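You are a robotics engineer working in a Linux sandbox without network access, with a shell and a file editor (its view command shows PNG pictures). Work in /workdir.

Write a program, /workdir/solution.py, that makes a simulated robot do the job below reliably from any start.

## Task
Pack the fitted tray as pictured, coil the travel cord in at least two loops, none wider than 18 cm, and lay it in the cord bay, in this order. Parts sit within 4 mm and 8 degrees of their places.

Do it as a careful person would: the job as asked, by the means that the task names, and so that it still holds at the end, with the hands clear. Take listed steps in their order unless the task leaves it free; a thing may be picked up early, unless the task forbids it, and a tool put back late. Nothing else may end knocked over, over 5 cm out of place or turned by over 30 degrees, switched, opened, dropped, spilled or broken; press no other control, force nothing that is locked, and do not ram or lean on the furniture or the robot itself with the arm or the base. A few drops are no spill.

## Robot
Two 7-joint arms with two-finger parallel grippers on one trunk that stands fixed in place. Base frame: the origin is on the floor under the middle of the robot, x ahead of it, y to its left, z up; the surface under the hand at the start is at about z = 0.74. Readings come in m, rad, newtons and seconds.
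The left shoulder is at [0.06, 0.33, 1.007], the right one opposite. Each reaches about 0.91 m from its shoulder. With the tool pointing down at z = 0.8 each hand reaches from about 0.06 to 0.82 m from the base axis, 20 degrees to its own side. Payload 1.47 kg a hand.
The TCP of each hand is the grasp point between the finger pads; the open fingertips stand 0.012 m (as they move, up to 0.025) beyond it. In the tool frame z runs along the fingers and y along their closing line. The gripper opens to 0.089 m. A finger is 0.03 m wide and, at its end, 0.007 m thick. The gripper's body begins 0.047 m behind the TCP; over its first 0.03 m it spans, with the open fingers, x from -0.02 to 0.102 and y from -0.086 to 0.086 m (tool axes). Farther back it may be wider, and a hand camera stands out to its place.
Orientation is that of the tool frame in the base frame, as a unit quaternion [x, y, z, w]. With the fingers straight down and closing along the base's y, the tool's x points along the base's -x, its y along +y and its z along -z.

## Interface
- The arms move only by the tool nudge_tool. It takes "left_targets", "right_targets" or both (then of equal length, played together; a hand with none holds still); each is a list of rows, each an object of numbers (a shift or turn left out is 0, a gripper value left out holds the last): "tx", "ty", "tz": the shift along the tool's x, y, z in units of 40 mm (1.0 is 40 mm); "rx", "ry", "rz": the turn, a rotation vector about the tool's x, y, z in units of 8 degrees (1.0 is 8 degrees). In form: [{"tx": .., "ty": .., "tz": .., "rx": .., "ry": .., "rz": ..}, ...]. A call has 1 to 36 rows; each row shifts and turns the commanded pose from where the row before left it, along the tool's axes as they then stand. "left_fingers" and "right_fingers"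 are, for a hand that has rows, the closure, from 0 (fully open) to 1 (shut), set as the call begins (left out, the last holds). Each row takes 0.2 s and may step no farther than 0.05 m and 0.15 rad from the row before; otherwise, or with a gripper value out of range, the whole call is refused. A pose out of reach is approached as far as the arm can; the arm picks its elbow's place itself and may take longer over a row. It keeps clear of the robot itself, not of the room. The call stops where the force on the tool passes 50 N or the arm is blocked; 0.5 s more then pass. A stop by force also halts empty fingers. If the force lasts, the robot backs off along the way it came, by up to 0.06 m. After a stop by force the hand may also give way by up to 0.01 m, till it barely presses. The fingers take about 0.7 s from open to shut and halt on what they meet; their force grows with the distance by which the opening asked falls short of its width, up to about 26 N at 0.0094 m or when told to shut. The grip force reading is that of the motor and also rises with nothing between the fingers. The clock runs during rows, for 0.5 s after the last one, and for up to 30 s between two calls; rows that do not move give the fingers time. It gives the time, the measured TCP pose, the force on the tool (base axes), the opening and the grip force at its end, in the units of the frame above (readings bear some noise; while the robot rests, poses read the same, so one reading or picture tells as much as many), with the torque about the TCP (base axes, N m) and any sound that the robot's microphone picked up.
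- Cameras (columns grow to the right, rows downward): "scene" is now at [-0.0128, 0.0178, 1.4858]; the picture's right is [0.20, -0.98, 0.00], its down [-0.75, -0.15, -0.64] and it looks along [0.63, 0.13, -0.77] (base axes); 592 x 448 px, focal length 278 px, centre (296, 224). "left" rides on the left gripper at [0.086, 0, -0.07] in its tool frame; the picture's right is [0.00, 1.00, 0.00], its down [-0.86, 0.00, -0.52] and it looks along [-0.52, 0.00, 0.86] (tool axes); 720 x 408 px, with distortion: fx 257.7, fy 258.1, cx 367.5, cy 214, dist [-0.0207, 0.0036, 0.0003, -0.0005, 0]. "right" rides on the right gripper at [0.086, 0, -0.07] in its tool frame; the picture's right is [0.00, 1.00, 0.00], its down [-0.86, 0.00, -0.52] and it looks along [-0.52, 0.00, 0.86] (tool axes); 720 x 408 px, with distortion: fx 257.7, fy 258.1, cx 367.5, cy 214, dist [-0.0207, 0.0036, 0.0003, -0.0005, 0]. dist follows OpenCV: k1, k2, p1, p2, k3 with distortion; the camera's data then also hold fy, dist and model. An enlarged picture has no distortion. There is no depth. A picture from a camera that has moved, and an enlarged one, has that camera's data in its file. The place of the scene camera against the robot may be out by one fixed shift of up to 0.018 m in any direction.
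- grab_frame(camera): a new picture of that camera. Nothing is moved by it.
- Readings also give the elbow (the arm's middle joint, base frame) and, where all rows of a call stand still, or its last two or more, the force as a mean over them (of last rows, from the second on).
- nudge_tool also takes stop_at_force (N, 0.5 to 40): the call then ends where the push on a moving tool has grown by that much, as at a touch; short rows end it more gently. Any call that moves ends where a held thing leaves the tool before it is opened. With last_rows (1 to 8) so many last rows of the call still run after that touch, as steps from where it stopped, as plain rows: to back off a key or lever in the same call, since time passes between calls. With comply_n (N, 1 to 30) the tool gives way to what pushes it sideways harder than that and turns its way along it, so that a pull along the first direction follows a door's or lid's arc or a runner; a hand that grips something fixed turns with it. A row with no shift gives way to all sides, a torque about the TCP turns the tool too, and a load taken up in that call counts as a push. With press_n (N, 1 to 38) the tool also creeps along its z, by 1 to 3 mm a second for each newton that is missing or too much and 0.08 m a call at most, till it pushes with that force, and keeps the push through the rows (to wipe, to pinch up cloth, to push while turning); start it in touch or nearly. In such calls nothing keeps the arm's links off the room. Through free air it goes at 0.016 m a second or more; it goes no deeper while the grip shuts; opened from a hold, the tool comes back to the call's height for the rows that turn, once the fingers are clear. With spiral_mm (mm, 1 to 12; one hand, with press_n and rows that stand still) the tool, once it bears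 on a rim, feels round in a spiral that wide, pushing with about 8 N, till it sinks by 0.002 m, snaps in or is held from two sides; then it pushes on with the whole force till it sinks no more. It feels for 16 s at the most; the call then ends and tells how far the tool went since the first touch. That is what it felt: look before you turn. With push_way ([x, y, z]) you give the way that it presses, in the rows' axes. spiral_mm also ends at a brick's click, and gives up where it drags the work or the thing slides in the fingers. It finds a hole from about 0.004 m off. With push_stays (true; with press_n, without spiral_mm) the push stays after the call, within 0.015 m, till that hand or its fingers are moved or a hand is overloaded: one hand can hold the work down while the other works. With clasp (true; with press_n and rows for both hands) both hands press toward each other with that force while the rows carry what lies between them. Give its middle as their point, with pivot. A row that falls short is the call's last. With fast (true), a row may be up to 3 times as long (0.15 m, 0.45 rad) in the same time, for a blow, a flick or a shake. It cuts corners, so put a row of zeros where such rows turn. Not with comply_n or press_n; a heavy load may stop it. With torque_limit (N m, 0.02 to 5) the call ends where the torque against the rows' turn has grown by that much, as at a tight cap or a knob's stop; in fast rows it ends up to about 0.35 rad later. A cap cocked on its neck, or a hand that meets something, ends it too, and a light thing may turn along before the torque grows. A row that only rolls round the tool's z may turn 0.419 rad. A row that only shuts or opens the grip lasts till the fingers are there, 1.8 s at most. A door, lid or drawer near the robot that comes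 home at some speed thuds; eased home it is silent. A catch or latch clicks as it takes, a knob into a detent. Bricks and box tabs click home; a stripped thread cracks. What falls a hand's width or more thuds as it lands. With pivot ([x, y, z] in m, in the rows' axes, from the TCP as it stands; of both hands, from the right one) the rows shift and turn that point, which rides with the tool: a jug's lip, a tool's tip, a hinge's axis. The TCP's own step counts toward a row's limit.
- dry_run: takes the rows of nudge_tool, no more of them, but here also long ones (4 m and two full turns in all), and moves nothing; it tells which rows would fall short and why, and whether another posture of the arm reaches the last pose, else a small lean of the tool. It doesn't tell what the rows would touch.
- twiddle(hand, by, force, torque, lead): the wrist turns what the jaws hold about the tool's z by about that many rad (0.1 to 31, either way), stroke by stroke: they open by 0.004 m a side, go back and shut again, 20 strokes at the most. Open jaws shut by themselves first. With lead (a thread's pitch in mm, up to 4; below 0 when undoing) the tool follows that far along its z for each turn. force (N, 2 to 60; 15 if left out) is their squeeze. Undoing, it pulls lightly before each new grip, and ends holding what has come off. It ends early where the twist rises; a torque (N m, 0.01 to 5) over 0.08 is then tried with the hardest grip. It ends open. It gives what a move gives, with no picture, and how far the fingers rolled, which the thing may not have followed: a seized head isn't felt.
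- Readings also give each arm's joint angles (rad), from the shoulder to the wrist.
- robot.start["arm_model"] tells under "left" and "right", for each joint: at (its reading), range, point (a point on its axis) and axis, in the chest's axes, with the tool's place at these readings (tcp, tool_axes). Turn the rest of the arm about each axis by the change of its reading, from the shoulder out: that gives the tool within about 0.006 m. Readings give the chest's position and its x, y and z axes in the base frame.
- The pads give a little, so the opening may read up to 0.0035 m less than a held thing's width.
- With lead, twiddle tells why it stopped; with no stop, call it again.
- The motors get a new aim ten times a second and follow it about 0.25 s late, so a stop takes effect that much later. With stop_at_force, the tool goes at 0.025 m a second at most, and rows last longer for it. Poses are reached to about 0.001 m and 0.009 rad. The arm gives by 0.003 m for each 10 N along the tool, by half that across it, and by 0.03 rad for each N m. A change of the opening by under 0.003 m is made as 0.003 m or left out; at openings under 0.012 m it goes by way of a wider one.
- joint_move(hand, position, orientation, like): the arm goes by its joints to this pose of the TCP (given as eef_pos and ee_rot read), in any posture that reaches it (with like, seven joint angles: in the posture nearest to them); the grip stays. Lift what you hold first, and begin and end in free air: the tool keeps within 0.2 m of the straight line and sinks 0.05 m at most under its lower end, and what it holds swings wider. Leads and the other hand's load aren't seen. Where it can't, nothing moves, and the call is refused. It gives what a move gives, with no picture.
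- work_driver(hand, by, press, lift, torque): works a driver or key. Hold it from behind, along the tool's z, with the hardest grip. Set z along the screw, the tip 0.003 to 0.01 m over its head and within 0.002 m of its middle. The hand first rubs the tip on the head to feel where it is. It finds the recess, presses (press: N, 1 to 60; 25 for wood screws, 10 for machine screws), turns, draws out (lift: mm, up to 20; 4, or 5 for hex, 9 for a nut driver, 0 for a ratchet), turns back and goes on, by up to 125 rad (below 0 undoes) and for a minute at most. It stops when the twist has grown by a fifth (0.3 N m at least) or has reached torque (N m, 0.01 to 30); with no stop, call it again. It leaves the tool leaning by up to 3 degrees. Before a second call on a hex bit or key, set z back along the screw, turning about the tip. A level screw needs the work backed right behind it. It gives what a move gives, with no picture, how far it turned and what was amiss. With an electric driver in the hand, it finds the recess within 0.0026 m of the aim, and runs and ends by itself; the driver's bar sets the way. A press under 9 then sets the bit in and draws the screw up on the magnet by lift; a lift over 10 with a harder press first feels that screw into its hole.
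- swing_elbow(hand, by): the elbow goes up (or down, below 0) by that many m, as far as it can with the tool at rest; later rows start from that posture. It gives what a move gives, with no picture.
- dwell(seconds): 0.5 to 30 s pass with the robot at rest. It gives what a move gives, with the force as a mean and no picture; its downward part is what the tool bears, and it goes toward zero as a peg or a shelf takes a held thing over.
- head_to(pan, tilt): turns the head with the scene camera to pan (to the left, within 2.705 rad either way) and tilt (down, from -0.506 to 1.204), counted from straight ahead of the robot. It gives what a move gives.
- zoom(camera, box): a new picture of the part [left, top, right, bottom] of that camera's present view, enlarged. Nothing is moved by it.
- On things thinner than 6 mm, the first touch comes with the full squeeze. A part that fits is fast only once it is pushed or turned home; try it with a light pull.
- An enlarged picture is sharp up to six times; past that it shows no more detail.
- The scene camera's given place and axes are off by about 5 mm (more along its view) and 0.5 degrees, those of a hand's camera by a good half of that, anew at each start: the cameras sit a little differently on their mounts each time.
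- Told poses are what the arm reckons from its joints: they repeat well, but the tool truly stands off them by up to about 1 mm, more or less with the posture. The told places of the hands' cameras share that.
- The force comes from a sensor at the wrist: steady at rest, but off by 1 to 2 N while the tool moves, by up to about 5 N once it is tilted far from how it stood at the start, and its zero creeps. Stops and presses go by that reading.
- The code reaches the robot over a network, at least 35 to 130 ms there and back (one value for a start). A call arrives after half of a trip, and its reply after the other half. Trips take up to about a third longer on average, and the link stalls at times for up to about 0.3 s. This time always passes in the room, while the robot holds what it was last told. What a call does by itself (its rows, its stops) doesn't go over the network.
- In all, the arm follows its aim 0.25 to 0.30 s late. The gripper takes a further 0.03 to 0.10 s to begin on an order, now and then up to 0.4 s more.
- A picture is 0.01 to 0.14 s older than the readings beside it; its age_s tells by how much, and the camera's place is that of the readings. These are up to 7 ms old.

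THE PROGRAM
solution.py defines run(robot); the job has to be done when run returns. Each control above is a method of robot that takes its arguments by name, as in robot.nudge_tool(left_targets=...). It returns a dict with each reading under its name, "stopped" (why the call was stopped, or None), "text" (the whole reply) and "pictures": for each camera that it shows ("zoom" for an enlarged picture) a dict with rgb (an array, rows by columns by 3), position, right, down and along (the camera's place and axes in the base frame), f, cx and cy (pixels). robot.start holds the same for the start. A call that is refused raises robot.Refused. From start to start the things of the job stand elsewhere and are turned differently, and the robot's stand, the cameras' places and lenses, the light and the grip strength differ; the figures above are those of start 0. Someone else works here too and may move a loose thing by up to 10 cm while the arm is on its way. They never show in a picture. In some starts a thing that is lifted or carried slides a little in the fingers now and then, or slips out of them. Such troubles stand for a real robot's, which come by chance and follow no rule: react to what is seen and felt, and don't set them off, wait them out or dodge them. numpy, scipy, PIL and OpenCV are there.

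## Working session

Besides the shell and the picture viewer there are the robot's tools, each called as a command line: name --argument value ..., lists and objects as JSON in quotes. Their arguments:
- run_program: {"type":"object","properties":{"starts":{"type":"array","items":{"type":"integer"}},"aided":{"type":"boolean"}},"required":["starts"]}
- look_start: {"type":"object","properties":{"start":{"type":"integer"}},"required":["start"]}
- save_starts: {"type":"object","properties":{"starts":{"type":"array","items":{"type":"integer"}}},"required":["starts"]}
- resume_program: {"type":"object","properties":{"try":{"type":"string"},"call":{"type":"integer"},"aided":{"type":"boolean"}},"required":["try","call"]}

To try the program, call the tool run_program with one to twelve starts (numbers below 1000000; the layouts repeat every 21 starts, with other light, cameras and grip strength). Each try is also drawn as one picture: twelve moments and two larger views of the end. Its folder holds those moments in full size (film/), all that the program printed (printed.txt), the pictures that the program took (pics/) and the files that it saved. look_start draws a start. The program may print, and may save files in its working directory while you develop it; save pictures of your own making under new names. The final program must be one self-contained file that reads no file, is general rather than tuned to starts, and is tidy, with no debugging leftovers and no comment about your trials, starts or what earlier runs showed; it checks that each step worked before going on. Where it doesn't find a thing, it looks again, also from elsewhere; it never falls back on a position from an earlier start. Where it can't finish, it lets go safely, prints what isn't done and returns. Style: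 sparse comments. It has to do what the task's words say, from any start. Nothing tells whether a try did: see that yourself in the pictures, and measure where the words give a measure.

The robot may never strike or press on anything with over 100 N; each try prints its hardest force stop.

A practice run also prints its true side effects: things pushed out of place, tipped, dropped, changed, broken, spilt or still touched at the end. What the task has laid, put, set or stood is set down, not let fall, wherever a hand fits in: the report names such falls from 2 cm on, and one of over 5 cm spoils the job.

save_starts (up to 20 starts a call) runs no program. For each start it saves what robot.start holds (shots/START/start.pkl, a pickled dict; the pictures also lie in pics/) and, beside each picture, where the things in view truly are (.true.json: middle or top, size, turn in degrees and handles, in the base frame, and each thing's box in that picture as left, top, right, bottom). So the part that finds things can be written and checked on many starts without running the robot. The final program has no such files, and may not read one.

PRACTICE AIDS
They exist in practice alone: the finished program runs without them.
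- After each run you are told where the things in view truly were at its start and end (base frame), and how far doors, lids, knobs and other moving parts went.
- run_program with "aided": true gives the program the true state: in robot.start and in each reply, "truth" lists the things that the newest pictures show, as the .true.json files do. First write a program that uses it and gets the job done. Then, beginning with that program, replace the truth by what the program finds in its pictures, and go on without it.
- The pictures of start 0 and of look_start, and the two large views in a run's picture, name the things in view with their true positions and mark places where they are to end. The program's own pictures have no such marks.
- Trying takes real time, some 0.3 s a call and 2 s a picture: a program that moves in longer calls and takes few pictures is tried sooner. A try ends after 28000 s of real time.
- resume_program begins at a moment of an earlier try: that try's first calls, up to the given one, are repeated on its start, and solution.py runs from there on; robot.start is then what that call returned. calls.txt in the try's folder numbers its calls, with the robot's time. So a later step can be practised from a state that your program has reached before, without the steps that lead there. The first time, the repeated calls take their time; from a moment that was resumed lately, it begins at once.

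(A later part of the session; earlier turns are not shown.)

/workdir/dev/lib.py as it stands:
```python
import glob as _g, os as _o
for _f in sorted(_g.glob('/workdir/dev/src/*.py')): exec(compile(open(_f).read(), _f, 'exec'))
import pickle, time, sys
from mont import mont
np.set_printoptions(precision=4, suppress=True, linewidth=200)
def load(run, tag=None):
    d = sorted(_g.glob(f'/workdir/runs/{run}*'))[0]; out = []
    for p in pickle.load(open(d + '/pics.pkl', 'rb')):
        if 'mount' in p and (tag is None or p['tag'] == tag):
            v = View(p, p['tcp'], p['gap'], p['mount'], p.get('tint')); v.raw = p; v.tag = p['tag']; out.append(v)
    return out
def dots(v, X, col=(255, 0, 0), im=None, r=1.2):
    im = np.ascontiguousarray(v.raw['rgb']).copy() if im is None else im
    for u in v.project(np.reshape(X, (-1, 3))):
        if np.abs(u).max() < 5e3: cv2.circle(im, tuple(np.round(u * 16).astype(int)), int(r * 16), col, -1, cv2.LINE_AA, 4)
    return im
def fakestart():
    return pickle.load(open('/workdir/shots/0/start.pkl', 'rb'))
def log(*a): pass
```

```bash
cd /workdir; cat dev/src/58_pack.py dev/src/60_trace.py dev/shim.py dev/e_pack.py dev/mk.sh
```

```text
# ---------------------------------------------------------------- packing

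PLACES = {  # x, y, height and yaw in the tray's frame
    "diffuser": (0.010, 0.048, 0.005, 0), "nozzle": (0.090, 0.150, 0.005, 90), "adapter": (0.090, 0.085, 0.005, 90),
    "spray": (0.090, 0.028, 0.005, 0), "cap": (0.090, 0.028, 0.0543, 0), "brush": (0.085, -0.0965, 0.005, -90),
    "dryer": (-0.111, 0.140, 0.041, 0)}
BAY = vec(-0.039, -0.098, FLOOR)
BAY_HALF = vec(0.080, 0.084)
HOVER = 0.06
DRYER_DETOUR = vec((-0.125, 0.27, 0.81), (-0.245, 0.19, 0.81), (-0.245, -0.06, 0.81))  # draws its cord off the tray
OPENING = 0.013
ANY = range(0, 360, 12)
HOLDS = {  # headings of the hand on the upright part, the width gripped, and how low the fingers go
    "diffuser": [(ANY, 0.051, 0.037)],
    "nozzle": [((90, 270), 0.056, 0.028)],
    "adapter": [((0, 180), 0.032, 0.027), ((90, 270), 0.038, 0.027)],
    "spray": [(ANY, 0.028, 0.022)],
    "cap": [(ANY, 0.028, 0.004)],
}
ROUGH_HOLDS = {"nozzle": [(ANY, 0.056, 0.003)], "adapter": [(ANY, 0.048, 0.012)]}  # good enough to fetch it
Plan = collections.namedtuple("Plan", "cost hand grip width goal twist")


def grips(name, rough):
    """Tool poses in the part's own frame, the widths gripped and what each costs."""
    def grip(pad, R, width, depth, cost):
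        return frame(pad - R[:, 2] * (tip_depth(width) - depth), R), width, cost

    def across(pad, yaws, rolls, width, depth):
        return [grip(pad, aim(yaw, pitch) @ turn([roll, 0, 0]), width, depth - 0.011 * abs(roll), 2 * abs(roll) + abs(pitch))
                for yaw in yaws for pitch in np.radians([-12, 0, 12]) for roll in np.radians(rolls)]

    def upright(holds, extra):
        return [grip(UP * (low + 0.009 * np.cos(pitch) + 0.015 * abs(np.sin(pitch))) - short * yawed(yaw)[:, 0],
                     aim(yaw, pitch), width, 0.009, extra + 2 * pitch ** 2 + 200 * short)
                for yaws, width, low in holds for yaw in np.radians(yaws) for pitch in np.radians([-15, -8, *range(0, 61, 6)])
                for short in ((0, 0.005) if pitch > 0.7 else (0,))]

    if name == "dryer":
        ways = across(vec(0.054, 0, 0) + 0.058 * HANDLE_WAY, [heading(HANDLE_WAY)], range(-16, 17, 4), 0.0357, 0.011)
    elif name == "brush":
        ways = across(vec(-0.015, 0, 0.0155), (0, np.pi), range(-36, 37, 4), 0.016, 0.009)
    else:
        ways = upright(HOLDS[name], 0) + upright(ROUGH_HOLDS.get(name, []) if rough else [], 0.7)
    return [np.array(column) for column in zip(*ways)]


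def effort(hand, relief, poses, gaps):
    """The cost of working at these tool poses (infinite if out of reach or too tight), and the turn of the wrist."""
    cost, wound = np.full(len(poses), np.inf), np.zeros(len(poses))
    for gap in np.unique(gaps):
        i = np.flatnonzero((gaps == gap) & (poses[:, 2, 2] < -0.3) & hand.chain.near_enough(poses[:, :3, 3], poses[:, :3, :3]))
        i = i[relief.hand(poses[i, :3, 3], poses[i, :3, :3], gap, 0.004) > 0.0012]
        if not len(i):
            continue
        p, R = poses[i, :3, 3], poses[i, :3, :3]
        tight = sum(relief.hand(p - 0.015 * R[:, :, 2], R, gap, r) < 0.002 for r in (0.008, 0.016, 0.028))
        q, miss = hand.chain.inverse(p + 0.002 * outward(hand, p), R)
        miss += hand.chain.inverse(p + HOVER * UP, R, q, 16)[1]
        stretch = np.minimum(hand.chain.inverse(p + 0.02 * outward(hand, p), R, q, 16)[1], 0.02)
        fine = (miss < 0.001) & (np.abs(q[:, 6]) < 2.75) & (relief.arm(hand.chain.forward(q)[2]) > 0)
        cost[i] = np.where(fine, 0.3 * tight + 80 * stretch + 0.02 * q[:, 6] ** 2 + 0.3 * q[:, 4] ** 2, np.inf)
        wound[i] = np.sign(hand.chain.axes[0, 2]) * (q[:, 0] + q[:, 2] - q[:, 6])
    return cost, wound


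class Packer(Surveyor):
    """Picks the parts up and sets them down."""

    cord_trails = True

    def plans(self, name, T, goal, twists, rough=False):
        """Ways to take a part from T to the goal, turned there by one of the twists; the best first."""
        relief, (G, widths, costs) = self.room.relief(name), grips(name, rough)
        found = []
        for hand in self.hands:
            take, before = effort(hand, relief, T @ G, widths + OPENING)
            best = np.argsort(take + costs)[:min(np.isfinite(take).sum(), 60)]
            for twist in twists if len(best) else ():
                end = goal @ frame(0, yawed(twist))
                leave, after = effort(hand, relief, end @ G[best], widths[best] + 0.008)
                spin = rotvec(end[:3, :3] @ T[:3, :3].T)[2]
                spin = after - before[best] + wrap(spin - after + before[best])
                total = take[best] + costs[best] + leave + 0.1 * spin ** 2
                found += [Plan(c, hand, G[i], widths[i], end, s) for c, i, s in zip(total, best, spin) if np.isfinite(c)]
        return sorted(found, key=lambda plan: plan.cost)

    def route(self, name, plan, start, end):
        """Tool poses that carry the part as low as may be between two tool poses, or None."""
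        relief, hand, a, b = self.room.relief(name), plan.hand, start[:3, 3], end[:3, 3]
        load = moved(np.linalg.inv(plan.grip), np.concatenate(SHAPES[name])[::2])
        spin = plan.twist + wrap(rotvec(end[:3, :3] @ start[:3, :3].T)[2] - plan.twist)
        tilt = rotvec(yawed(-spin) @ end[:3, :3] @ start[:3, :3].T)
        lines = [[a, a + at * (b - a) + bow * unit(np.cross(UP, b - a)), b]
                 for bow in (0, 0.04, -0.04, 0.08, -0.08, 0.13, -0.13) for at in (0.3, 0.5, 0.7)]
        if name == "dryer" and self.cord_trails:
            lines = [[a, *from_tray(self.room.tray, DRYER_DETOUR), b]]
        ways = []
        for line in lines:
            p = resample(np.array(line), 0.015)
            u = np.linspace(0, 1, len(p))
            R = yawed(spin * u) @ turn(np.outer(np.minimum(3 * u, 1), tilt)) @ start[:3, :3]
            need = 0.012 - np.minimum(relief.above(p, R, load, 0.012), relief.hand(p, R, plan.width, 0.012))
            lift = maximum_filter1d(need.clip(0.015), 5)
            ways.append((lift.mean() + lift.max() + 0.003 * len(p), p + np.outer(lift, UP), R))
        for _, p, R in sorted(ways, key=lambda way: way[0])[:8]:
            q, miss = hand.chain.inverse(p, R)
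            if p[:, 2].max() < 1.0 and miss.max() < 0.001 and relief.arm(hand.chain.forward(q)[2]).min() > 0:
                return list(zip(p, R))
        return None

    def workable(self, name, T, plans):
        return next((plan for plan in plans[:12] if self.route(name, plan, T @ plan.grip, plan.goal @ plan.grip)), None)

    def plan(self, name, T):
        """How to bring a part to its place, or else to the cord bay for a better grip."""
        place = self.place(name)
        twists = np.arange(0, 2 * np.pi, PERIODS.get(name, np.pi / 12))
        plan = self.workable(name, T, self.plans(name, T, place, twists))
        staged = np.linalg.norm(to_tray(self.room.tray, T[:3, 3]) - BAY) < 0.02
        if plan and (plan.cost < 1.5 or staged or name == "dryer"):
            return plan
        options = [plan] if plan else []
        for yaw in np.arange(0, PERIODS.get(name, 0.1), np.pi / 6):
            stop = frame(from_tray(self.room.tray, BAY), yawed(yaw))
            onward = self.plans(name, stop, place, twists)
            if onward:
                options += [way._replace(cost=way.cost + 0.5 * onward[0].cost) for way in self.plans(name, T, stop, twists, True)]
        plan = self.workable(name, T, sorted(options, key=lambda way: way.cost))
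        if not plan:
            raise Trouble(f"the {name} cannot be reached")
        return plan

    def seated(self, name):
        T, place = self.room.parts[name], self.place(name)
        middle = np.concatenate(SHAPES[name]).mean(0)
        off = moved(T, middle) - moved(place, middle)
        twist = wrap(rotvec(T[:3, :3] @ place[:3, :3].T)[2], PERIODS[name]) if name in PERIODS else 0
        log("seated?", name, off * 1000, round(np.degrees(twist), 1))  #D
        return np.linalg.norm(off) < 0.0033 and abs(twist) < np.radians(5.5)

    def pick(self, name, plan):
        """Close the hand on the part; gives the part's pose in the tool's axes."""
        hand, parts = plan.hand, self.room.parts
        tool, before = parts[name] @ plan.grip, parts[name]
        self.go(hand, tool[:3, 3] + HOVER * UP, tool[:3, :3])
        hand.fingers(plan.width + OPENING)
        middle = moved(parts[name], np.concatenate(SHAPES[name]).mean(0))
        if not self.confirm(name, [hand.look(middle, 0.2)]) or np.abs(parts[name] - before)[:3, 3].max() > 0.006:
            raise Trouble(f"the {name} has been moved")
        tool = parts[name] @ plan.grip
        p, R = tool[:3, 3], tool[:3, :3]
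        near = p - 0.015 * R[:, 2]
        hand.move(vec(*near[:2], hand.p[2]), R)
        if hand.follow([(near, R), (p, R)], stop_at_force=6):
            hand.move(hand.p + HOVER * UP)
            raise Trouble(f"the fingers met something beside the {name}")
        hand.fingers(0)
        log("gripped", name, hand.side, round(hand.gap, 4), plan.width, (hand.p - p) * 1000, hand.read("gripper_force"))  #D
        if not 0.62 * plan.width < hand.gap < plan.width + 0.004:
            self.release(hand, plan.width + OPENING)
            raise Trouble(f"the grip on the {name} is wrong")
        held = np.linalg.solve(frame(hand.p, hand.R), parts[name])
        held[1, 3] = np.linalg.inv(plan.grip)[1, 3]
        return held

    def release(self, hand, gap):
        hand.fingers(gap)
        back = hand.p - 0.015 * hand.R[:, 2]
        hand.follow([(back, hand.R), (back + (HOVER - 0.015) * UP, hand.R)])

    def in_hand(self, name, hand, held):
        """The held part's pose in the tool's axes as the camera sees it, and the score."""
        tool = frame(hand.p, hand.R)
        view = hand.look(moved(tool @ held, np.concatenate(SHAPES[name]).mean(0)), 0.16)
        T, score = best_fit(name, [tool @ held], [view], vec(0.004, 0.001, 0.004, 0, 0.1, 0), (5, 3, 2, 1.5, 1.5), about=tool)
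        return np.linalg.solve(tool, T), score, view

    def transfer(self, name, plan):
        hand = plan.hand
        held = self.pick(name, plan)
        first, score, _ = self.in_hand(name, hand, held)
        log("first", (first - held)[:3, 3] * 1000, np.degrees(rotvec(first[:3, :3] @ held[:3, :3].T)), round(score, 2))  #D
        tool = plan.goal @ np.linalg.inv(held)
        route = self.route(name, plan, frame(hand.p, hand.R), tool)
        if route is None:
            self.release(hand, plan.width + OPENING)
            raise Trouble(f"there is no way for the {name}")
        del self.room.parts[name]
        stop = hand.follow(route[:1] + route[1::2] + route[-1:])
        log("carried", stop, "lift", round(max(p[2] for p, _ in route) - tool[2, 3], 3), round(hand.gap, 4), hand.read("wrist_force"))  #D
        second, score, view = self.in_hand(name, hand, first)
        log("second", (second - first)[:3, 3] * 1000, np.degrees(rotvec(second[:3, :3] @ first[:3, :3].T)), round(score, 2))  #D
        p, R = tool[:3, 3], tool[:3, :3]
        hand.move(p + 0.018 * UP, R, stop_at_force=5)
        stop = hand.move(p - 0.0015 * UP, R, step=0.002, stop_at_force=4)
        log("down", stop, (hand.p - p) * 1000, hand.read("wrist_force"))  #D
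        if name == "cap" and plan.goal[2, 3] > RIM:  #D
            for f in (8, 15, 24):  #D
                r = self.link.call("nudge_tool", **{hand.side + "_targets": hand.rows([(hand.p - 0.006 * UP, R)], 0.001)}, stop_at_force=f); log("push", f, (hand.p - p) * 1000, hand.read("wrist_force"), r["text"][-200:] if "click" in r["text"] else "")  #D
        self.cord_trails &= name != "dryer"
        self.room.parts[name] = plan.goal
        self.release(hand, plan.width + 0.008)

    def pack(self, name):
        for _ in range(4):
            try:
                T = self.locate(name)
                if self.seated(name):
                    return
                plan = self.plan(name, T)
                log("plan", name, plan.hand.side, round(plan.cost, 2), "tilt", round(np.degrees(np.arccos(-(T @ plan.grip)[2, 2]))), "spin", round(np.degrees(plan.twist)), plan.goal[:3, 3])  #D
                self.transfer(name, plan)
            except Trouble as trouble:
                print(trouble)
        raise Trouble(f"the {name} is not in its place")


# ---------------------------------------------------------------- tracing the cord

CORD_LENGTH = 1.10
CORD_STEP = 0.01


def cord_evidence(view):
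    """Per pixel: 1 on thin black lines, about a half where it cannot be told, else 0."""
    grey = view.rgb.mean(2)
    width = view.f * 0.005 / max(view.p[2] - FLOOR, 0.1)
    ground = cv2.morphologyEx(grey, cv2.MORPH_CLOSE, disc(2.2 * width))
    level = np.median(grey)
    black = np.clip((0.72 - grey / level) / 0.36, 0, 1)
    thin = np.clip((0.85 - grey / (ground + 1)) / 0.45, 0, 1)
    evidence = black * np.maximum(thin, 0.45)
    evidence[view.gripper()] = 0.45
    return cv2.GaussianBlur(evidence.astype(np.float32), (0, 0), 0.25 * width)


def trace_cord(views, root, way, tray, beam=250):
    """The cord's middle line from its root on, by a beam search over all views; with its support."""
    maps = [cord_evidence(view) for view in views]
    widths = [view.f * 0.0035 / (view.p[2] - FLOOR) for view in views]
    bends = np.array(list(itertools.product(np.arange(-4, 5) * 0.09, np.arange(-2, 3) * 0.11)))
    shifts = np.array(list(itertools.product(*[np.arange(-3, 4) * 0.002] * 3)))
    paths = (root + shifts)[:, None]
    angles = np.tile([heading(way), np.arcsin(way[2])], (len(paths), 1))
    last, cost, support = np.zeros((len(paths), 2)), 2e4 * (shifts ** 2).sum(1), np.zeros((len(paths), 0))
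    for _ in range(int(round(CORD_LENGTH / CORD_STEP))):
        a = angles[:, None] + bends
        step = CORD_STEP * np.stack([np.cos(a[..., 0]) * np.cos(a[..., 1]),
                                     np.sin(a[..., 0]) * np.cos(a[..., 1]), np.sin(a[..., 1])], -1)
        ends = paths[:, -1, None] + step
        seen = np.array([sample(m, v.project(np.stack([ends, ends - step / 2])), 0.45).mean(0)
                         for m, v in zip(maps, views)])
        lowest = np.where((np.abs(ends - tray)[..., :2] < [0.125, 0.188]).all(-1), FLOOR, TABLE)
        height = ends[..., 2] - lowest - 0.0025
        prior = (cost[:, None] + 2.0 * (bends ** 2).sum(1) + 2.0 * ((bends - last[:, None]) ** 2).sum(-1)
                 + 0.5 * np.abs(height) + 150 * np.maximum(-0.002 - height, 0))
        picks = np.argsort((prior + 2 * (1 - seen.mean(0))).ravel())[:8 * beam]
        cells = np.c_[ends.reshape(-1, 3)[picks] / [0.002, 0.002, 0.003], a.reshape(-1, 2)[picks] / 0.15]
        picks = picks[np.sort(np.unique(cells.round() @ 1009.0 ** np.arange(5), return_index=True)[1])]
        i, j = np.unravel_index(picks[:3 * beam], prior.shape)
        seen = seen[:, i, j]
        if paths.shape[1] > 12:
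            for k, view in enumerate(views):  # pixels that the path already explains count less
                old, new = view.project(paths[:, :-10]), view.project(ends[i, j])[:, None]
                n = np.arange(len(i))
                near = np.clip(((old[i] - new) ** 2).sum(-1).argmin(1), 1, old.shape[1] - 2)
                along, off = unit(old[i, near + 1] - old[i, near - 1]), new[:, 0] - old[i, near]
                off -= along * np.clip((off * along).sum(1), -2 * widths[k], 2 * widths[k])[:, None]
                seen[k, n] *= np.clip(np.linalg.norm(off, axis=1) / widths[k], 0.5, 1)
        total = prior[i, j] + 2 * (1 - seen.mean(0))
        keep = np.argsort(total)[:beam]
        i, j, cost = i[keep], j[keep], total[keep]
        paths, angles, last = np.concatenate([paths[i], ends[i, j, None]], 1), a[i, j], bends[j]
        support = np.c_[support[i], seen.mean(0)[keep]]
    return paths[0], support[0]


import pickle
def shim(robot):
    if 'arm_model' not in robot.start:
        r = robot.dwell(seconds=0.5); robot.start.update({k: v for k, v in r.items() if k != 'pictures'})
        robot.start['chest position'] = [0, 0, 0]; robot.start['chest axes'] = np.eye(3); robot.start['arm_model'] = {}
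        for h, g in (('left', 1), ('right', -1)):
            y = .33 * g
            robot.start['arm_model'][h] = dict(at=[0] * 7, range=[[-3.05433, 3.05433], [-2.02458, 2.05949], [-3.05433, 3.05433], [-0.05236, 3.15905], [-3.05433, 3.05433], [-1.65806, 3.10669], [-3.05433, 3.05433]],
                 point=[[.06, y, 1.007], [.06, y, 1.007], [.06, y, 1.3], [.1125, y, 1.3], [.035, y, 1.6425], [.035, y, 1.6425], [-.041, y, 1.7395]],
                 axis=[[0, 0, -g], [0, 1., 0]] * 3 + [[0, 0, -g]], tcp=[-.041, y, 1.8893], tool_axes=np.diag([-1., -1, 1]))
SAVED = []; TAG = ['']
_init = View.__init__
def _keep(self, picture, tcp, gap, mount, tint=None):
    _init(self, picture, tcp, gap, mount, tint); self.n = len(SAVED)
    SAVED.append(dict(picture, tcp=tcp, gap=gap, mount=np.array(mount), tint=tint, tag=TAG[0]))
View.__init__ = _keep
def dump(): pickle.dump(SAVED, open('pics.pkl', 'wb'))
CAL0 = {'left': np.array([-2.0, 0.8, -8.1, 0.7, -0.3, 2.3]) / 1000, 'right': np.array([-3.2, -0.4, 3.5, -0.3, -0.9, -4.3]) / 1000}
np.set_printoptions(precision=4, suppress=True, linewidth=200)
def log(*a): print(*[np.round(x, 4 if np.abs(x).max() < 1.0 else 1) if isinstance(x, np.ndarray) and x.size else x[:18] + '..' + x[30:75] if isinstance(x, str) and x.startswith('stopped') else x for x in a], f'#{len(SAVED)}', file=open('log.txt', 'a'), flush=True)
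_like = likeness
import json
def run(robot):
    global likeness
    shim(robot); b = Packer(robot)
    likeness = lambda name, T, views: 0.8 if b.room.on_tray(T[:3, 3]) and name != 'x' else _like(name, T, views)
    try:
        b.survey()
        for name in ORDER: b.pack(name)
        TAG[0] = 'END'; b.tour(b.right, b.room.tray, RIGHT_TRAY); b.tour(b.left, b.room.tray, LEFT_TRAY); b.tour(b.right, b.room.tray, FRONT)
        b.park(b.left); b.park(b.right)
    except Trouble as t: print('gave up:', t)
    finally: dump(); pickle.dump((b.room.tray, b.room.parts), open('room.pkl', 'wb'))
#!/bin/sh
cd /workdir; cat dev/src/*.py dev/shim.py "$@" > solution.py; python3 -m py_compile solution.py
```

```bash
cd /workdir; cat dev/x_cord.py dev/ctx018.py dev/e_p1.py dev/e_p4.py dev/cv.py
```

```text
TA = vec(.625, .11, 0)
def tool(h, lx=0, ly=0): return turn(np.radians([ly, -lx, 0])) @ aim(np.radians(h))
def key(*k): return np.r_[k, np.zeros(6 - len(k))]
def stroke(hand, keys, flip=0, step=.025):
    keys = [key(*k) for k in keys]; poses = []
    for a, b in zip(keys, keys[1:]):
        n = max(1, int(np.ceil(max(np.linalg.norm(b[:3] - a[:3]) / step, abs(b[3] - a[3]) / 7.0))))
        poses += [(k[:3], tool(k[3] - flip, *k[4:])) for k in np.linspace(a, b, n + 1)[1:]]
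    s = hand.follow(poses); e = keys[-1]
    log('stroke', s, e[:4], (hand.p - e[:3]) * 1000, np.degrees(np.linalg.norm(rotvec(hand.R.T @ tool(e[3] - flip, *e[4:])))).round(1), hand.read('joint angles').round(2), hand.gap, hand.read('wrist_force'))
    return e
EYES = ((.42, -.25, .42, -.25), (.62, -.05, .52, -.02), (.35, -.05, .42, 0), (.45, .1, .45, .13))
def trace(b, tag, eyes=EYES, z=1.12):
    TAG[0] = tag; hand = b.right; hand.fingers(0)
    V = [b.glance(hand, vec(*e[:2], z), vec(*e[2:], .74), 90) for e in eyes]; V = [v for v in V if v]
    X, s = trace_cord(V, moved(b.room.parts['dryer'], vec(.054, 0, 0) + .136 * HANDLE_WAY), HANDLE_WAY, b.room.tray * [1, 1, 0]); log(tag, 'support', s.mean().round(2), s.min().round(2), 'end', X[-1]); np.save(f'trace_{tag}.npy', X)
    return X, V
def plug(b, X, V):
    spots = X[-1] * [1, 1, 0] + box_points(np.arange(-.06, .06, .004), np.arange(-.06, .06, .004), [TABLE]); spots[b.room.on_tray(spots), 2] = FLOOR
    T, s = find('plug', V, spots); log('plug', T[:3, 3], np.degrees(heading(T[:3, 0])).round(), round(s, 2)); return T
def near(a, ref): return ref + np.degrees(wrap(np.radians(a - ref)))
def take(b, hand, k, flip, gap):
    k = key(*k); b.go(hand, k[:3] + .06 * UP, tool(k[3] - flip, *k[4:])); hand.fingers(gap); SAVED.append(dict(b.link.call('zoom', camera=hand.side, box=[180, 120, 540, 324])['pictures']['zoom'], tag='pre'))
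    s = hand.move(k[:3], stop_at_force=8); hand.fingers(0); log('took', s, hand.gap, hand.read('gripper_force'), hand.read('joint angles')); return k
def snap(b, tag, box=(130, 150, 430, 377)): SAVED.append(dict(b.link.call('zoom', camera='scene', box=list(box))['pictures']['zoom'], tag=tag))
def crossing(X):
    s = np.arange(len(X)) * .01; D = np.linalg.norm(X[:, None, :2] - X[:, :2], axis=2); D[(s[:, None] > s - .25) | (s < .8) | (s[:, None] < .35)] = 9; i, j = np.unravel_index(D.argmin(), D.shape)
    a = np.degrees(np.unwrap(heading(np.gradient(X, axis=0)))); c = dict(d=D[i, j], s0=s[i], s1=s[j], p=(X[i] + X[j]) / 2, a0=a[i], a1=a[j] - 360); log('crossing', *[f'{k} {np.round(v, 3)}' for k, v in c.items()]); return c
def watch(b, tag, size=.42):
    TAG[0] = tag; b.right.look(vec(.56, .0, .8), size)
def pinch(b, c, th, gap=.05, z=.765):
    L = b.left; k = key(*c['p'][:2], z, th); R = tool(th - 180); q, m = L.chain.inverse(k[:3] + .08 * UP, R, L.chain.inverse(k[:3], tool(-200))[0], 120, 1.0); log('q', q, m)
    L.jump(k[:3] + .08 * UP, R, q[0]); L.fingers(gap); TAG[0] = 'pinch'; L.look(c['p'], .12); s = L.move(k[:3], stop_at_force=8); L.look(c['p'], .1); L.fingers(.025); L.fingers(0); L.look(c['p'], .1)
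    log('pinched', s, L.gap, L.read('gripper_force'), L.read('joint angles'), L.read('wrist_force')); return k
def flipped(hand, p, R):
    q, _ = hand.chain.inverse(p, R @ yawed(np.pi)); q[0, 4], q[0, 5] = 2.9, -q[0, 5]
    q, m = hand.chain.inverse(p, R, q, 100, 0.35); log('flipped', q, m); return q[0]
def pinch2(b, c, gap=.05, z=.765):
    H = b.right; th = (c['a0'] + c['a1']) / 2; k = key(*c['p'][:2], z, th); R = tool(th - 180)
    H.jump(k[:3] + .2 * UP, R, flipped(H, k[:3] + .2 * UP, R)); log('q', H.read('joint angles')); H.fingers(gap); H.move(k[:3] + .06 * UP, R); log('q', H.read('joint angles')); TAG[0] = 'pinch'; H.look(c['p'], .12)
    s = H.move(k[:3], R, stop_at_force=8); H.look(c['p'], .1); H.fingers(.03); H.look(c['p'], .1); H.fingers(.015); H.look(c['p'], .1); H.fingers(0); H.look(c['p'], .1)
    log('pinched', s, (H.p - k[:3]) * 1000, H.gap, H.read('gripper_force'), H.read('joint angles'), H.read('wrist_force')); return k
def ease(hand, gaps=(.029, .033, .04, .05, .065)):
    for g in gaps: hand.fingers(g)
    hand.move(hand.p + .025 * UP, step=.004); hand.move(hand.p + .05 * UP)
def watchl(b, tag, size=.42):
    TAG[0] = tag; b.left.look(vec(.54, -.04, .8), size)
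def pinch2(b, c, gaps=(.072, .062, .053, .044, .034, .024, .014, .0)):
    H = b.right; th = (c['a0'] + c['a1']) / 2; k = key(*c['p'][:2], TABLE + tip_depth(gaps[0]), th); R = tool(th - 180)
    H.jump(k[:3] + .16 * UP, R, flipped(H, k[:3] + .16 * UP, R)); H.fingers(gaps[0]); H.move(k[:3] + .03 * UP, R); TAG[0] = 'pinch'; H.look(c['p'], .12)
    H.move(k[:3] + .008 * UP, R); s = H.move(k[:3] - .004 * UP, R, step=.001, stop_at_force=3); H.look(c['p'], .1); log('touch', s, (H.p - k[:3]) * 1000, H.gap, H.read('wrist_force')); z0 = H.p[2] - tip_depth(H.gap)
    for g in gaps[1:]:
        H.move(vec(*k[:2], z0 + tip_depth(max(g, .005)) + .0002), R, right_fingers=1 - g / FULL_GAP); log(g, H.gap, (H.p[2] - tip_depth(H.gap) - TABLE) * 1000, H.read('wrist_force'))
        if g in (.044, .014, 0): H.look(c['p'], .1)
    H.fingers(0); k[2] = H.p[2]
    log('pinched', H.gap, H.read('gripper_force'), H.read('joint angles'), H.read('wrist_force')); return k
def unflip(H, p, R, parts=np.linspace(0, 1, 11)[1:]):
    q0 = H.read('joint angles'); q1 = H.chain.inverse(p, R)[0][0]; p0 = H.p
    for u in parts:
        q = q0 + u * (q1 - q0)
        for _ in range(10):
            t, Q, points, axes = H.chain.forward(q); J = np.cross(axes[0], t[0] - points[0])[[0, 1, 3]].T
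            q[[0, 1, 3]] += np.linalg.solve(J, p0 + u * (p - p0) - t[0])
        H.jump(t[0], Q[0], q); log('unflip', H.gap, H.read('gripper_force'))
def restore(robot):
    shim(robot); b = Packer(robot); r = b.room
    r.tray = np.array([0.62408, 0.10982, 0.00091]); r.parts = {k: np.array(v) for k, v in {'diffuser': [[0.96581, -0.25926, 0.0, 0.63528], [0.25926, 0.96581, 0.0, 0.15848], [0.0, 0.0, 1.0, 0.745], [0.0, 0.0, 0.0, 1.0]], 'nozzle': [[-0.00296, -1.0, 0.0, 0.71548], [1.0, -0.00296, 0.0, 0.26063], [0.0, 0.0, 1.0, 0.745], [0.0, 0.0, 0.0, 1.0]], 'adapter': [[-0.00743, -0.99997, 0.0, 0.71499], [0.99997, -0.00743, 0.0, 0.19411], [0.0, 0.0, 1.0, 0.745], [0.0, 0.0, 0.0, 1.0]], 'spray': [[0.50038, -0.86581, 0.0, 0.71354], [0.86581, 0.50038, 0.0, 0.1375], [0.0, 0.0, 1.0, 0.745], [0.0, 0.0, 0.0, 1.0]], 'cap': [[0.86637, -0.49941, 0.0, 0.71552], [0.49941, 0.86637, 0.0, 0.13784], [0.0, 0.0, 1.0, 0.7943], [0.0, 0.0, 0.0, 1.0]], 'brush': [[0.00929, 0.99996, 0.0, 0.71241], [-0.99996, 0.00929, 0.0, 0.01398], [0.0, 0.0, 1.0, 0.745], [0.0, 0.0, 0.0, 1.0]], 'dryer': [[0.99967, -0.02555, 0.0, 0.51326], [0.02555, 0.99967, 0.0, 0.24552], [0.0, 0.0, 1.0, 0.781], [0.0, 0.0, 0.0, 1.0]]}.items()}
    b.right.mount, b.right.tint = np.array([-0.00193, -0.00137, -0.0049, 0.00061, -0.00319, 0.00509]), np.array([5.032199859619141, -0.1347000002861023, 0.017999999225139618])
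    b.left.mount, b.left.tint = np.array([0.00059, 0.00166, 0.00231, -0.0023, 0.00385, 5e-05]), np.array([4.985799789428711, -0.12710000574588776, 0.014800000004470348])
    r.walls = (CELLS[..., 1] > r.tray[1] + .445) | (CELLS[..., 0] > r.tray[0] + .42); r.seen[(CELLS[..., 0] > r.tray[0] + .15) & (np.abs(CELLS[..., 1] - r.tray[1] - .03) < .19)] = TALL; r.seen[(CELLS[..., 0] > .47) & (CELLS[..., 1] < -.40)] = .80
    return b
def run(robot):
    b = restore(robot); R = b.right
    try:
        X, V = trace(b, 'a'); T = plug(b, X, V); h = np.degrees(heading(T[:3, 0]))
        k = take(b, R, (*(T[:3, 3] - .006 * T[:3, 0])[:2], .766, h), 0, .045)
        k = stroke(R, [k, k + key(0, 0, .04), (.40, -.55, 1.0, -80), (.45, -.50, .90, -60), (.62, -.34, .80, 10), (.68, -.29, .79, 40), (.68, -.29, .7665, 40)]); b.release(R, .045)
        X, V = trace(b, 'b', ((.6, -.3, .58, -.28),) + EYES[1:]); T = plug(b, X, V); h = np.degrees(heading(T[:3, 0]))
        k = take(b, R, (*(T[:3, 3] - .006 * T[:3, 0])[:2], .766, h), 180, .045)
        k = stroke(R, [k, k + key(0, 0, .03), (.72, -.25, .80, 60), (.68, -.12, .82, 130), (.56, -.07, .83, 200), (.48, -.11, .81, 270), (.375, -.155, .785, 266), (.37, -.16, .7665, 266)], 180); snap(b, 'held'); b.release(R, .045)
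        X, V = trace(b, 'c'); crossing(X); T = plug(b, X, V); b.park(R); snap(b, 'end')
    except Trouble as t: print('gave up', t)
    finally: dump()
def run(robot):
    b = restore(robot); R, L = b.right, b.left
    try:
        TAG[0] = 'w'
        for _ in range(3):
            R.fingers(R.gap + .0032); log(R.gap, R.read('gripper_force')); R.fingers(0); log(R.gap, R.read('gripper_force'), R.read('wrist_force'))
            if R.read('gripper_force') > 20: break
        R.look(R.p + .025 * R.R[:, 2], .05)
        k = key(*R.p, np.degrees(heading(R.R[:, 0])) - 180)
        k = stroke(R, [k, k + key(0, 0, .04)], 180); R.look(R.p + .025 * R.R[:, 2], .05); k = stroke(R, [k, (.42, -.19, .88, -85)], 180); watchl(b, 'w')
        k = key(.52, -.17, .90, 75); unflip(R, k[:3], tool(k[3] - 180)); watchl(b, 'w')
        for keys in ([(.604, .029, .938, 152, -8, -2)], [(.479, -.002, .91, 142, -15, -4), (.56, .049, .921, 280, -4, 0)], [(.483, .056, .821, 355, -3, -1)], [(.555, -.045, .776, 385, -2.6, -1.3)]):
            k = stroke(R, [k, *keys], 180, .02); watchl(b, 'w')
        R.fingers(.012); R.fingers(.02); R.move(R.p - .04 * R.R[:, 2], step=.005); R.move(R.p + .12 * UP); watchl(b, 'w')
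        trace(b, 'e', ((.56, -.08, .586, .012), (.5, .05, .586, .012), (.66, .0, .586, .012), (.55, .1, .586, .012)), 1.0)
    except Trouble as t: print('gave up', t)
    finally: dump()
from lib import *
# cv.py RUN items: index of a saved picture, or tag (all its pictures, with the trace), or tag:i
__import__("os").system("rm -f /tmp/a.png"); run=sys.argv[1]; d=sorted(__import__('glob').glob(f'/workdir/runs/{run}*'))[0]; P=pickle.load(open(d+'/pics.pkl','rb')); ims=[]
for it in sys.argv[2:]:
    tag,*sel=it.split(':'); Q=[p for p in P if p['tag']==tag]; Q=[Q[int(i)] for i in sel if int(i)<len(Q)] if sel else Q
    for p in Q:
        im=np.ascontiguousarray(p['rgb'])
        if 'mount' in p and __import__('os').path.exists(f'{d}/trace_{tag}.npy'):
            v=View(p,p['tcp'],p['gap'],p['mount']); v.raw=p; im=dots(v,np.load(f'{d}/trace_{tag}.npy'),r=1.0)
        im=cv2.resize(im,(600,int(600*im.shape[0]/im.shape[1])),interpolation=cv2.INTER_AREA); o=np.zeros((380,600,3),np.uint8); k=max(0,(len(im)-380)//2); im=im[k:k+380]; o[:len(im)]=im; cv2.putText(o,tag,(5,15),0,.55,(255,255,0),1); ims.append(o)
c=min(3,len(ims))
while len(ims)%c: ims.append(ims[0]*0)
cv2.imwrite('/tmp/a.png',np.vstack([np.hstack(ims[i:i+c]) for i in range(0,len(ims),c)])[...,::-1])
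```

```bash
cd /workdir; cat dev/k1.py dev/k1v.py; cat dev/pq.py; cat dev/r2.py | head -60; tail -3 /tmp/k1a.log
```

```text
from l1 import *
from cal2 import res
exec(open('dev/r2.py').read().split("def clamp")[1].split("NAMES=")[0].join(["def clamp",""]))
def world5(seed,spread=1.):
    g=np.random.default_rng(seed); e=lambda v:np.exp(g.normal()*v*spread); n=lambda v:g.normal()*v*spread
    r=Sim(Lg=.143*e(.05),gj=.78*e(.12),mu=.44*e(.15),mutray=.45*e(.25),muc=.7*e(.3),mplug=.0255*e(.15),dr=(n(.1),-.23+n(.06),-.125+n(.04)),dz=-.001,drop=.031,lscale=1.013+n(.004),mroot=2.2,tau=.032,N=int(g.integers(39,44))); seated(r); drag(r,TA,1.5); return r
KEEP=lambda r:(r.d.qpos,r.d.qvel,r.d.eq_active,r.m.eq_data,r.m.eq_obj2id)
@functools.lru_cache(None)
def base(seed):
    r=world5(seed); loop(r,(.36,-.15,.7665,260)); return r,[a.copy() for a in KEEP(r)]
def held(seed,s0,tail):
    r,A=base(seed); r.d.warning.number[:]=0
    for a,b in zip(KEEP(r),A): a[:]=b
    r.d.qacc_warmstart[:]=0; r.bad=0; mujoco.mj_forward(r.m,r.d); r.sh=SH['right'][seed%3]; clamp(r,s0,1.105-tail)
    r.to(r.at+[0,0,.04,0,0,0],rest=0,speed=.25); r.to([.42,-.19,.88,-85],rest=0,speed=.25); r.to([.52,-.17,.9,75],rest=0,speed=.25); return r
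def ground(p,m):
    x,y=(p-TRAY[:2]).T; h=np.where((np.abs(x)<.125+m)&(np.abs(y)<.188+m),.769,.74); h=np.where((np.abs(x+.039)<.082-m)&(np.abs(y+.098)<.086-m),.747,h)
    for c,r,z in (((.01,.048),.04,.775),((.01,.048),.026,.801),((.09,.028),.014,.82),((.085,-.11),.017,.777),((.085,-.155),.017,.777),((-.082,.015),.008,.787),((-.078,.04),.017,.796),((-.07,.07),.018,.796),((-.06,.14),.05,.818),((.01,.14),.04,.818),((.09,.12),.05,.8)): h=np.where(np.hypot(x-c[0],y-c[1])<r+m,np.maximum(h,z),h)
    return h
def clear(K):
    P=np.concatenate([np.linspace(a,b,10) for a,b in zip(K,K[1:])]); pen=0
    for ax,ay in ((.015,.012),(.015,-.012),(-.015,.012),(-.015,-.012)):
        a=np.radians(P[:,3]); q=P[:,:2]+np.c_[ax*np.cos(a)-ay*np.sin(a),ax*np.sin(a)+ay*np.cos(a)]+.0245*np.radians(P[:,4:6])
        pen=np.maximum(pen,ground(q,.005)+.003-(P[:,2]-.0245))
    cam=P[:,:2]-.085*np.c_[np.cos(a),np.sin(a)]; pen=np.maximum(pen,ground(cam,.035)+.008-(P[:,2]+.047-.1*np.radians(np.hypot(*P[:,4:6].T))))
    return 150*np.maximum(pen,0).sum()
NK=6
def keys(x):
    x=np.array(x); K=np.zeros((NK,6)); K[:,:4]=x[2:2+4*NK].reshape(NK,4); l=x[2+4*NK:].reshape(3,2); K[[1,3,5],4:]=l; K[0,4:]=l[0]/2; K[2,4:]=(l[0]+l[1])/2; K[4,4:]=(l[1]+l[2])/2; return K
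def play(x,seed,ims=None,noise=1.,gen=0):
    g=np.random.default_rng(seed+1000*gen); s0,tail=np.clip(x[0],.52,.70),np.clip(x[1],.05,.11); r=held(seed,s0+noise*g.normal()*.010,tail+noise*g.normal()*.008); K=keys(x)
    r.bad+=300*(abs(s0-x[0])+abs(tail-x[1]))+1000*max(0,K[-1,2]-.785)+max(0,np.hypot(*K[-1,4:])-15)+np.maximum(0,K[:,3]-395).sum()+clear(np.r_[[r.at],K])+max(0,.36-(1.105-tail-s0))*300
    K[:,2]=np.maximum(K[:,2],.773)
    if ims is not None: ims.append(show(r))
    path(r,K,ims); r.held=r.score(); r.drop(.02,.6)
    if ims is not None: ims.append(show(r,'%.0f %.0f'%(r.held,r.score())))
    return r
def cost(x,gen):
    out=[]
    for k in range(2):
        r=play(x,(2*gen+k)%12,gen=gen); out.append(.5*min(r.held,150)+.5*min(r.score(),130)+r.bad)
    return np.mean(out)
INIT={'a':[.60,.06, .62,-.10,.88,90, .68,.03,.89,130, .62,.12,.89,200, .53,.10,.86,260, .52,.02,.81,310, .55,-.04,.778,340, 0,0,0,0,0,0],
      'b':[.62,.06, .66,-.20,.83,70, .68,-.05,.84,120, .63,.05,.85,180, .55,.06,.84,250, .53,-.01,.81,310, .57,-.045,.778,365, 0,0,0,0,0,0]}
SIG=[.015,.012]+[.035,.035,.025,22]*4+[.02,.025,.012,18]+[.012,.015,.003,14]+[9]*4+[6]*2
if __name__=='__main__':
    x0=INIT[sys.argv[2]] if sys.argv[2] in INIT else np.load(f'dev/k1_{sys.argv[2]}.npy'); f=float(sys.argv[4]) if len(sys.argv)>4 else 1
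    x,b=cma(cost,x0,np.array(SIG)*f,400,lam=20,T=float(sys.argv[1])); np.save(f'dev/k1_{sys.argv[3]}.npy',x)
import sys; AR=sys.argv[1:]; sys.argv=sys.argv[:1]
from k1 import *
import os; os.system('rm -f /tmp/a.png')
x=INIT[AR[0]] if AR[0] in INIT else np.load(f'dev/k1_{AR[0]}.npy') if not AR[0].startswith('/') else eval(open(AR[0]).readlines()[-1].split(' ',5)[5]); ims=[]; t=time.time()
print(np.round(x[:2],3),keys(x).round(3).tolist())
for n,seed in enumerate(eval(AR[1])):
    I=[]; r=play(x,seed,I); ims+=I if n<int(AR[2]) else I[-2:]; print(seed,round(r.held),round(r.score()),round(r.bad),*stats(r).values(),end=' | ')
out(ims,8,.75); print(time.time()-t)
from rod2 import *; import sys,time,functools,pickle
from cma import cma
def world3(seed,spread=1.):
    g=np.random.default_rng(seed); e=lambda v:np.exp(g.normal()*v*spread); n=lambda v:g.normal()*v*spread
    r=Sim(Lg=.137*e(.07),gj=1.4*e(.2),mu=.465*e(.12),mutray=.45*e(.2),muc=.7*e(.25),mplug=.0257*e(.25),dr=(-.03+n(.1),-.24+n(.08),-.115+n(.04)),dz=-.001,drop=.029,lscale=1.013+n(.005),mroot=1.9,tau=.032,N=40 if spread==0 else int(g.integers(38,43))); seated(r); return r
def curve(r):
    X=r.nodes(); u=np.arange(len(X))*r.l; s=np.arange(0,u[-1],.005); return np.array([np.interp(s,u,c) for c in X.T]).T,s
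def crossing(r):
    X,s=curve(r); D=np.linalg.norm(X[:,None,:2]-X[:,:2],axis=2); D[(s[:,None]>s-.25)|(s<.8)|(s[:,None]<.35)]=9; i,j=np.unravel_index(D.argmin(),D.shape)
    a=np.degrees(np.unwrap(np.arctan2(*np.gradient(X,axis=0)[:,1::-1].T)))
    return dict(d=D[i,j],s0=s[i],s1=s[j],tail=s[-1]-s[j],p=(X[i]+X[j])/2,a0=a[i],a1=a[j]-360,dz=X[j,2]-X[i,2],z=X[i:j,2].max())
from cal2 import drag,A as REAL
SH={'left':np.array([[.06,.33],[.06,.38],[.01,.38]]),'right':np.array([[.06,-.33],[.06,-.28],[.01,-.28]])}
LAM=np.radians(np.arange(0,60.))
def leaned(r,k,window=False):
    """adds the outward lean that the arm needs; books what breaks its limits"""
    k=np.r_[k,np.zeros(6-len(k))]; d=k[:2]-r.sh; R=np.linalg.norm(d); u=d/R
    ok=np.hypot(R-.247*np.sin(LAM)-.076*np.cos(LAM),k[2]+.247*np.cos(LAM)-.076*np.sin(LAM)-1.007)<.638; need=(ok.argmax() if ok.any() else 60)-k[4:]@u
    if R>.62 and need>0: k[4:]+=need*u
    ah=np.degrees(np.arctan2(d[1],d[0])); r.bad+=window*(max(0,k[3]-ah-196)+max(0,ah-k[3]-185))*.5+max(0,np.hypot(*k[4:])-28)*.5+max(0,.29-k[0])*300
    return k
def path(r,keys,ims=None,d=0,window=False):
    for k in keys:
        k=leaned(r,k,window); r.to(k+d,rest=0,speed=.15)
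        if ims is not None: ims.append(show(r,str(np.round(k[:4],2).tolist())))
def pinch(r,c,gap=.04,dh=0):
    a=(c['a0']+c['a1'])/2+dh; p=c['p']; k=leaned(r,np.array([p[0],p[1],r.floor(p)+.0247,a,0,0])); r.setgap(gap); r.go(k+[0,0,.05,0,0,0],k,rest=0); r.jaws(.0058,.5); idx=r.between(); r.weld(idx); return idx
def start(seed,ims=None):
    r=world3(seed); r.sh=SH['right'][seed%3]
    if seed%2: drag(r,REAL,2.5)
    if ims is not None: ims.append(show(r))
    r.plug(-90); a=r.at.copy(); path(r,[a+[0,0,.04,0,0,0],[.40,-.55,1.0,-80]],ims); r.wait(.3); return r
def dirn(a): return np.array([np.cos(np.radians(a)),np.sin(np.radians(a)),0])
def cross_over(r,s0=.6,delta=55,tail=.025,ims=None):
    X,s=curve(r); i=int(s0/.005); t=X[i+4]-X[i-4]; a0=np.degrees(np.arctan2(t[1],t[0])); a1=a0+360-delta; p=X[i]+(tail+.03)*dirn(a1); r.plug(250); a=r.at.copy()
    k=np.array([p[0],p[1],.7655,a1,0,0]); up=np.array([0,0,.025,0,0,0]); path(r,[a+up,k+up,k]); r.drop(.04,.3)
    if ims is not None: ims.append(show(r,'crossed'))
def txt(c): return ' '.join(f'{k} {np.round(v,0 if k[0]=="a" else 3)}' for k,v in c.items())
if __name__=='__main__':
    ims=[]
    for seed in range(4):
        I=[]; r=start(seed,I); path(r,[[.62,-.36,.86,-10],[.74,-.26,.82,70],[.68,-.15,.82,150],[.56,-.15,.81,230],[.51,-.21,.767,280]],I); r.drop(.04,.3); cross_over(r,ims=I); print(txt(crossing(r))); cross_over(r,ims=I); print(txt(crossing(r))); ims+=I[2:5]+I[6:]
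    sheet(ims,7); cv2.imwrite('/tmp/a.png',cv2.resize(cv2.imread('/tmp/a.png'),None,fx=.8,fy=.8,interpolation=cv2.INTER_AREA))
import lib
from l1 import *
from cal2 import res
def clamp(r,s0,s1,gap=.0058):
    """weld both strands into the fingers at these arc lengths"""
    p0,a0=r.point(s0); p1,a1=r.point(s1); a0=dedup(a0,-60); a1=dedup(a1,-130); th=(a0+a1)/2; p=(p0+p1)/2; k=np.array([p[0],p[1],.7655,th,0,0]); R=tool(th); r.d.eq_active[:]=0; r.m.eq_obj1id[:]=r.m.body('hand').id; r.setgap(.14); r.set(k[:3],R); r.at=k; G=[]
    for e,(s,z) in enumerate(((s0,.0222),(s1,.0168))):
        i=int(s/r.l); q,Q=r.frame(i); t=R[:,0]; ax=np.cross(Q[:,0],t); W=Rot.from_rotvec(ax/np.linalg.norm(ax)*np.arccos(Q[:,0]@t)).as_matrix()@Q
        r.m.eq_obj2id[e]=r.ids[i]; r.d.eq_active[e]=1; G.append((R.T@(q-k[:3]),np.array([-(s-i*r.l),0,z]),Rot.from_matrix(R.T@Q),Rot.from_matrix(R.T@W)))
    for u in np.linspace(0,1,13)[1:]:
        for e,(a,b,A,B) in enumerate(G): r.m.eq_data[e,:3]=0; r.m.eq_data[e,3:6]=a+u*(b-a); r.m.eq_data[e,6:10]=np.roll((A*Rot.from_rotvec(u*(A.inv()*B).as_rotvec())).as_quat(),1)
        r.wait(.03)
    r.jaws(gap+.004,.15)
def pts(r): q,Q=r.frame(); return np.r_[curve(r)[0][::2],[q+u*Q[:,0] for u in (.02,.04,.06)]]
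def loop(r,end=(.36,-.18,.7665,260)):
    r.sh=SH['right'][0]; r.plug(-60); path(r,[r.at+[0,0,.04,0,0,0],[.40,-.55,1.0,-80],[.45,-.5,.9,-60],[.62,-.34,.8,10],[.72,-.25,.8,60],[.68,-.12,.82,130],[.56,-.07,.83,200],[.48,-.11,.81,270],[.375,-.155,.785,266],end])
NAMES='Lg gj mu mplug dr0 dr1 dr2 mroot s0 s1 drop'.split(); X0=[.14,.7,.48,.024,-.03,-.24,-.115,1.9,.705,1.03,.029]; SIG=[.008,.15,.05,.004,.08,.06,.04,.3,.008,.008,.005]
def mk(x,**k):
    Lg,gj,mu,mp,a,b,c,mr,s0,s1,dp=x; r=Sim(Lg=Lg,gj=max(gj,.1),mu=mu,mutray=.45,muc=.7,mplug=max(mp,.005),dr=(a,b,c),dz=-.001,drop=max(dp,.005),lscale=1.013,mroot=max(mr,.5),tau=.032,N=40,**k); seated(r); return r
V=lib.load('026','w')[2:]; XD=np.load('runs/023_start1/trace_d.npy')
def dist(v):
    g=v.raw['rgb'].mean(2); m=g<.42*np.median(g); from scipy.ndimage import distance_transform_edt as edt
    return edt(~m).astype(np.float32)
DM=[dist(v) for v in V]
def replay(x):
    r=mk(x); drag(r,TA,1.5); e0=np.linalg.norm(res(r)-TA,axis=1).mean()*1000; loop(r); drag(r,XD,1.); clamp(r,*x[8:10]); S=[]
    for K in ([r.at+[0,0,.04,0,0,0],[.42,-.19,.88,-85]],[[.52,-.17,.9,75]],[[.604,.029,.938,152,-8,-2]],[[.479,-.002,.91,142,-15,-4],[.56,.049,.921,280,-4,0]],[[.483,.056,.821,355,-3,-1]],[[.555,-.045,.776,385,-2.6,-1.3]]):
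        path(r,K); r.wait(.4); S.append(pts(r))
    return S,e0
def cost(x,g=0):
    try: S,e0=replay(x)
    except Exception: return 99
    E=[np.minimum(lib.sample(d,v.project(X),0)*np.linalg.norm(X-v.p,axis=1)/v.f*1000,25).mean() for v,d,X in zip(V,DM,S)]
    return float(np.nan_to_num(np.mean(E)+.15*e0+.03*(((np.array(x)-X0)/SIG)**2).sum()/3,nan=99))
if __name__=='__main__':
    if len(sys.argv)>1: x,b=cma(cost,X0,SIG,100,lam=14,T=float(sys.argv[1])); np.save('dev/r2.npy',x)
    x=np.load('dev/r2.npy'); print(dict(zip(NAMES,x.round(3).tolist())),cost(x)); S,e=replay(x); print(e)
    ims=[cv2.resize(lib.dots(v,a,r=1.5),(600,340),interpolation=cv2.INTER_AREA) for v,a in zip(V,S)]; cv2.imwrite('/tmp/a.png',np.vstack([np.hstack(ims[:3]),np.hstack(ims[3:])])[...,::-1])
5 17.05 50.38 s 0.85 [0.602, 0.06, 0.58, -0.155, 0.889, 119.277, 0.668, 0.07, 0.89, 130.774, 0.585, 0.127, 0.881, 174.958, 0.535, 0.119, 0.865, 240.943, 0.495, 0.06, 0.814, 321.576, 0.554, -0.051, 0.782, 329.177, 8.517, 3.806, 13.049, 1.469, -6.314, -5.995]
6 17.52 57.38 s 0.85 [0.609, 0.063, 0.574, -0.177, 0.888, 118.674, 0.656, 0.083, 0.885, 121.293, 0.566, 0.113, 0.876, 181.595, 0.548, 0.122, 0.87, 235.05, 0.501, 0.059, 0.813, 325.607, 0.546, -0.051, 0.78, 331.421, 8.606, -3.145, 12.14, 1.687, -8.564, -7.103]
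7 27.73 57.68 s 0.84 [0.611, 0.058, 0.574, -0.164, 0.872, 103.045, 0.652, 0.049, 0.87, 127.84, 0.579, 0.104, 0.878, 184.443, 0.554, 0.108, 0.864, 218.909, 0.512, 0.063, 0.812, 319.389, 0.548, -0.049, 0.78, 331.668, 9.354, -1.679, 16.827, 4.208, -8.76, -5.037]
```

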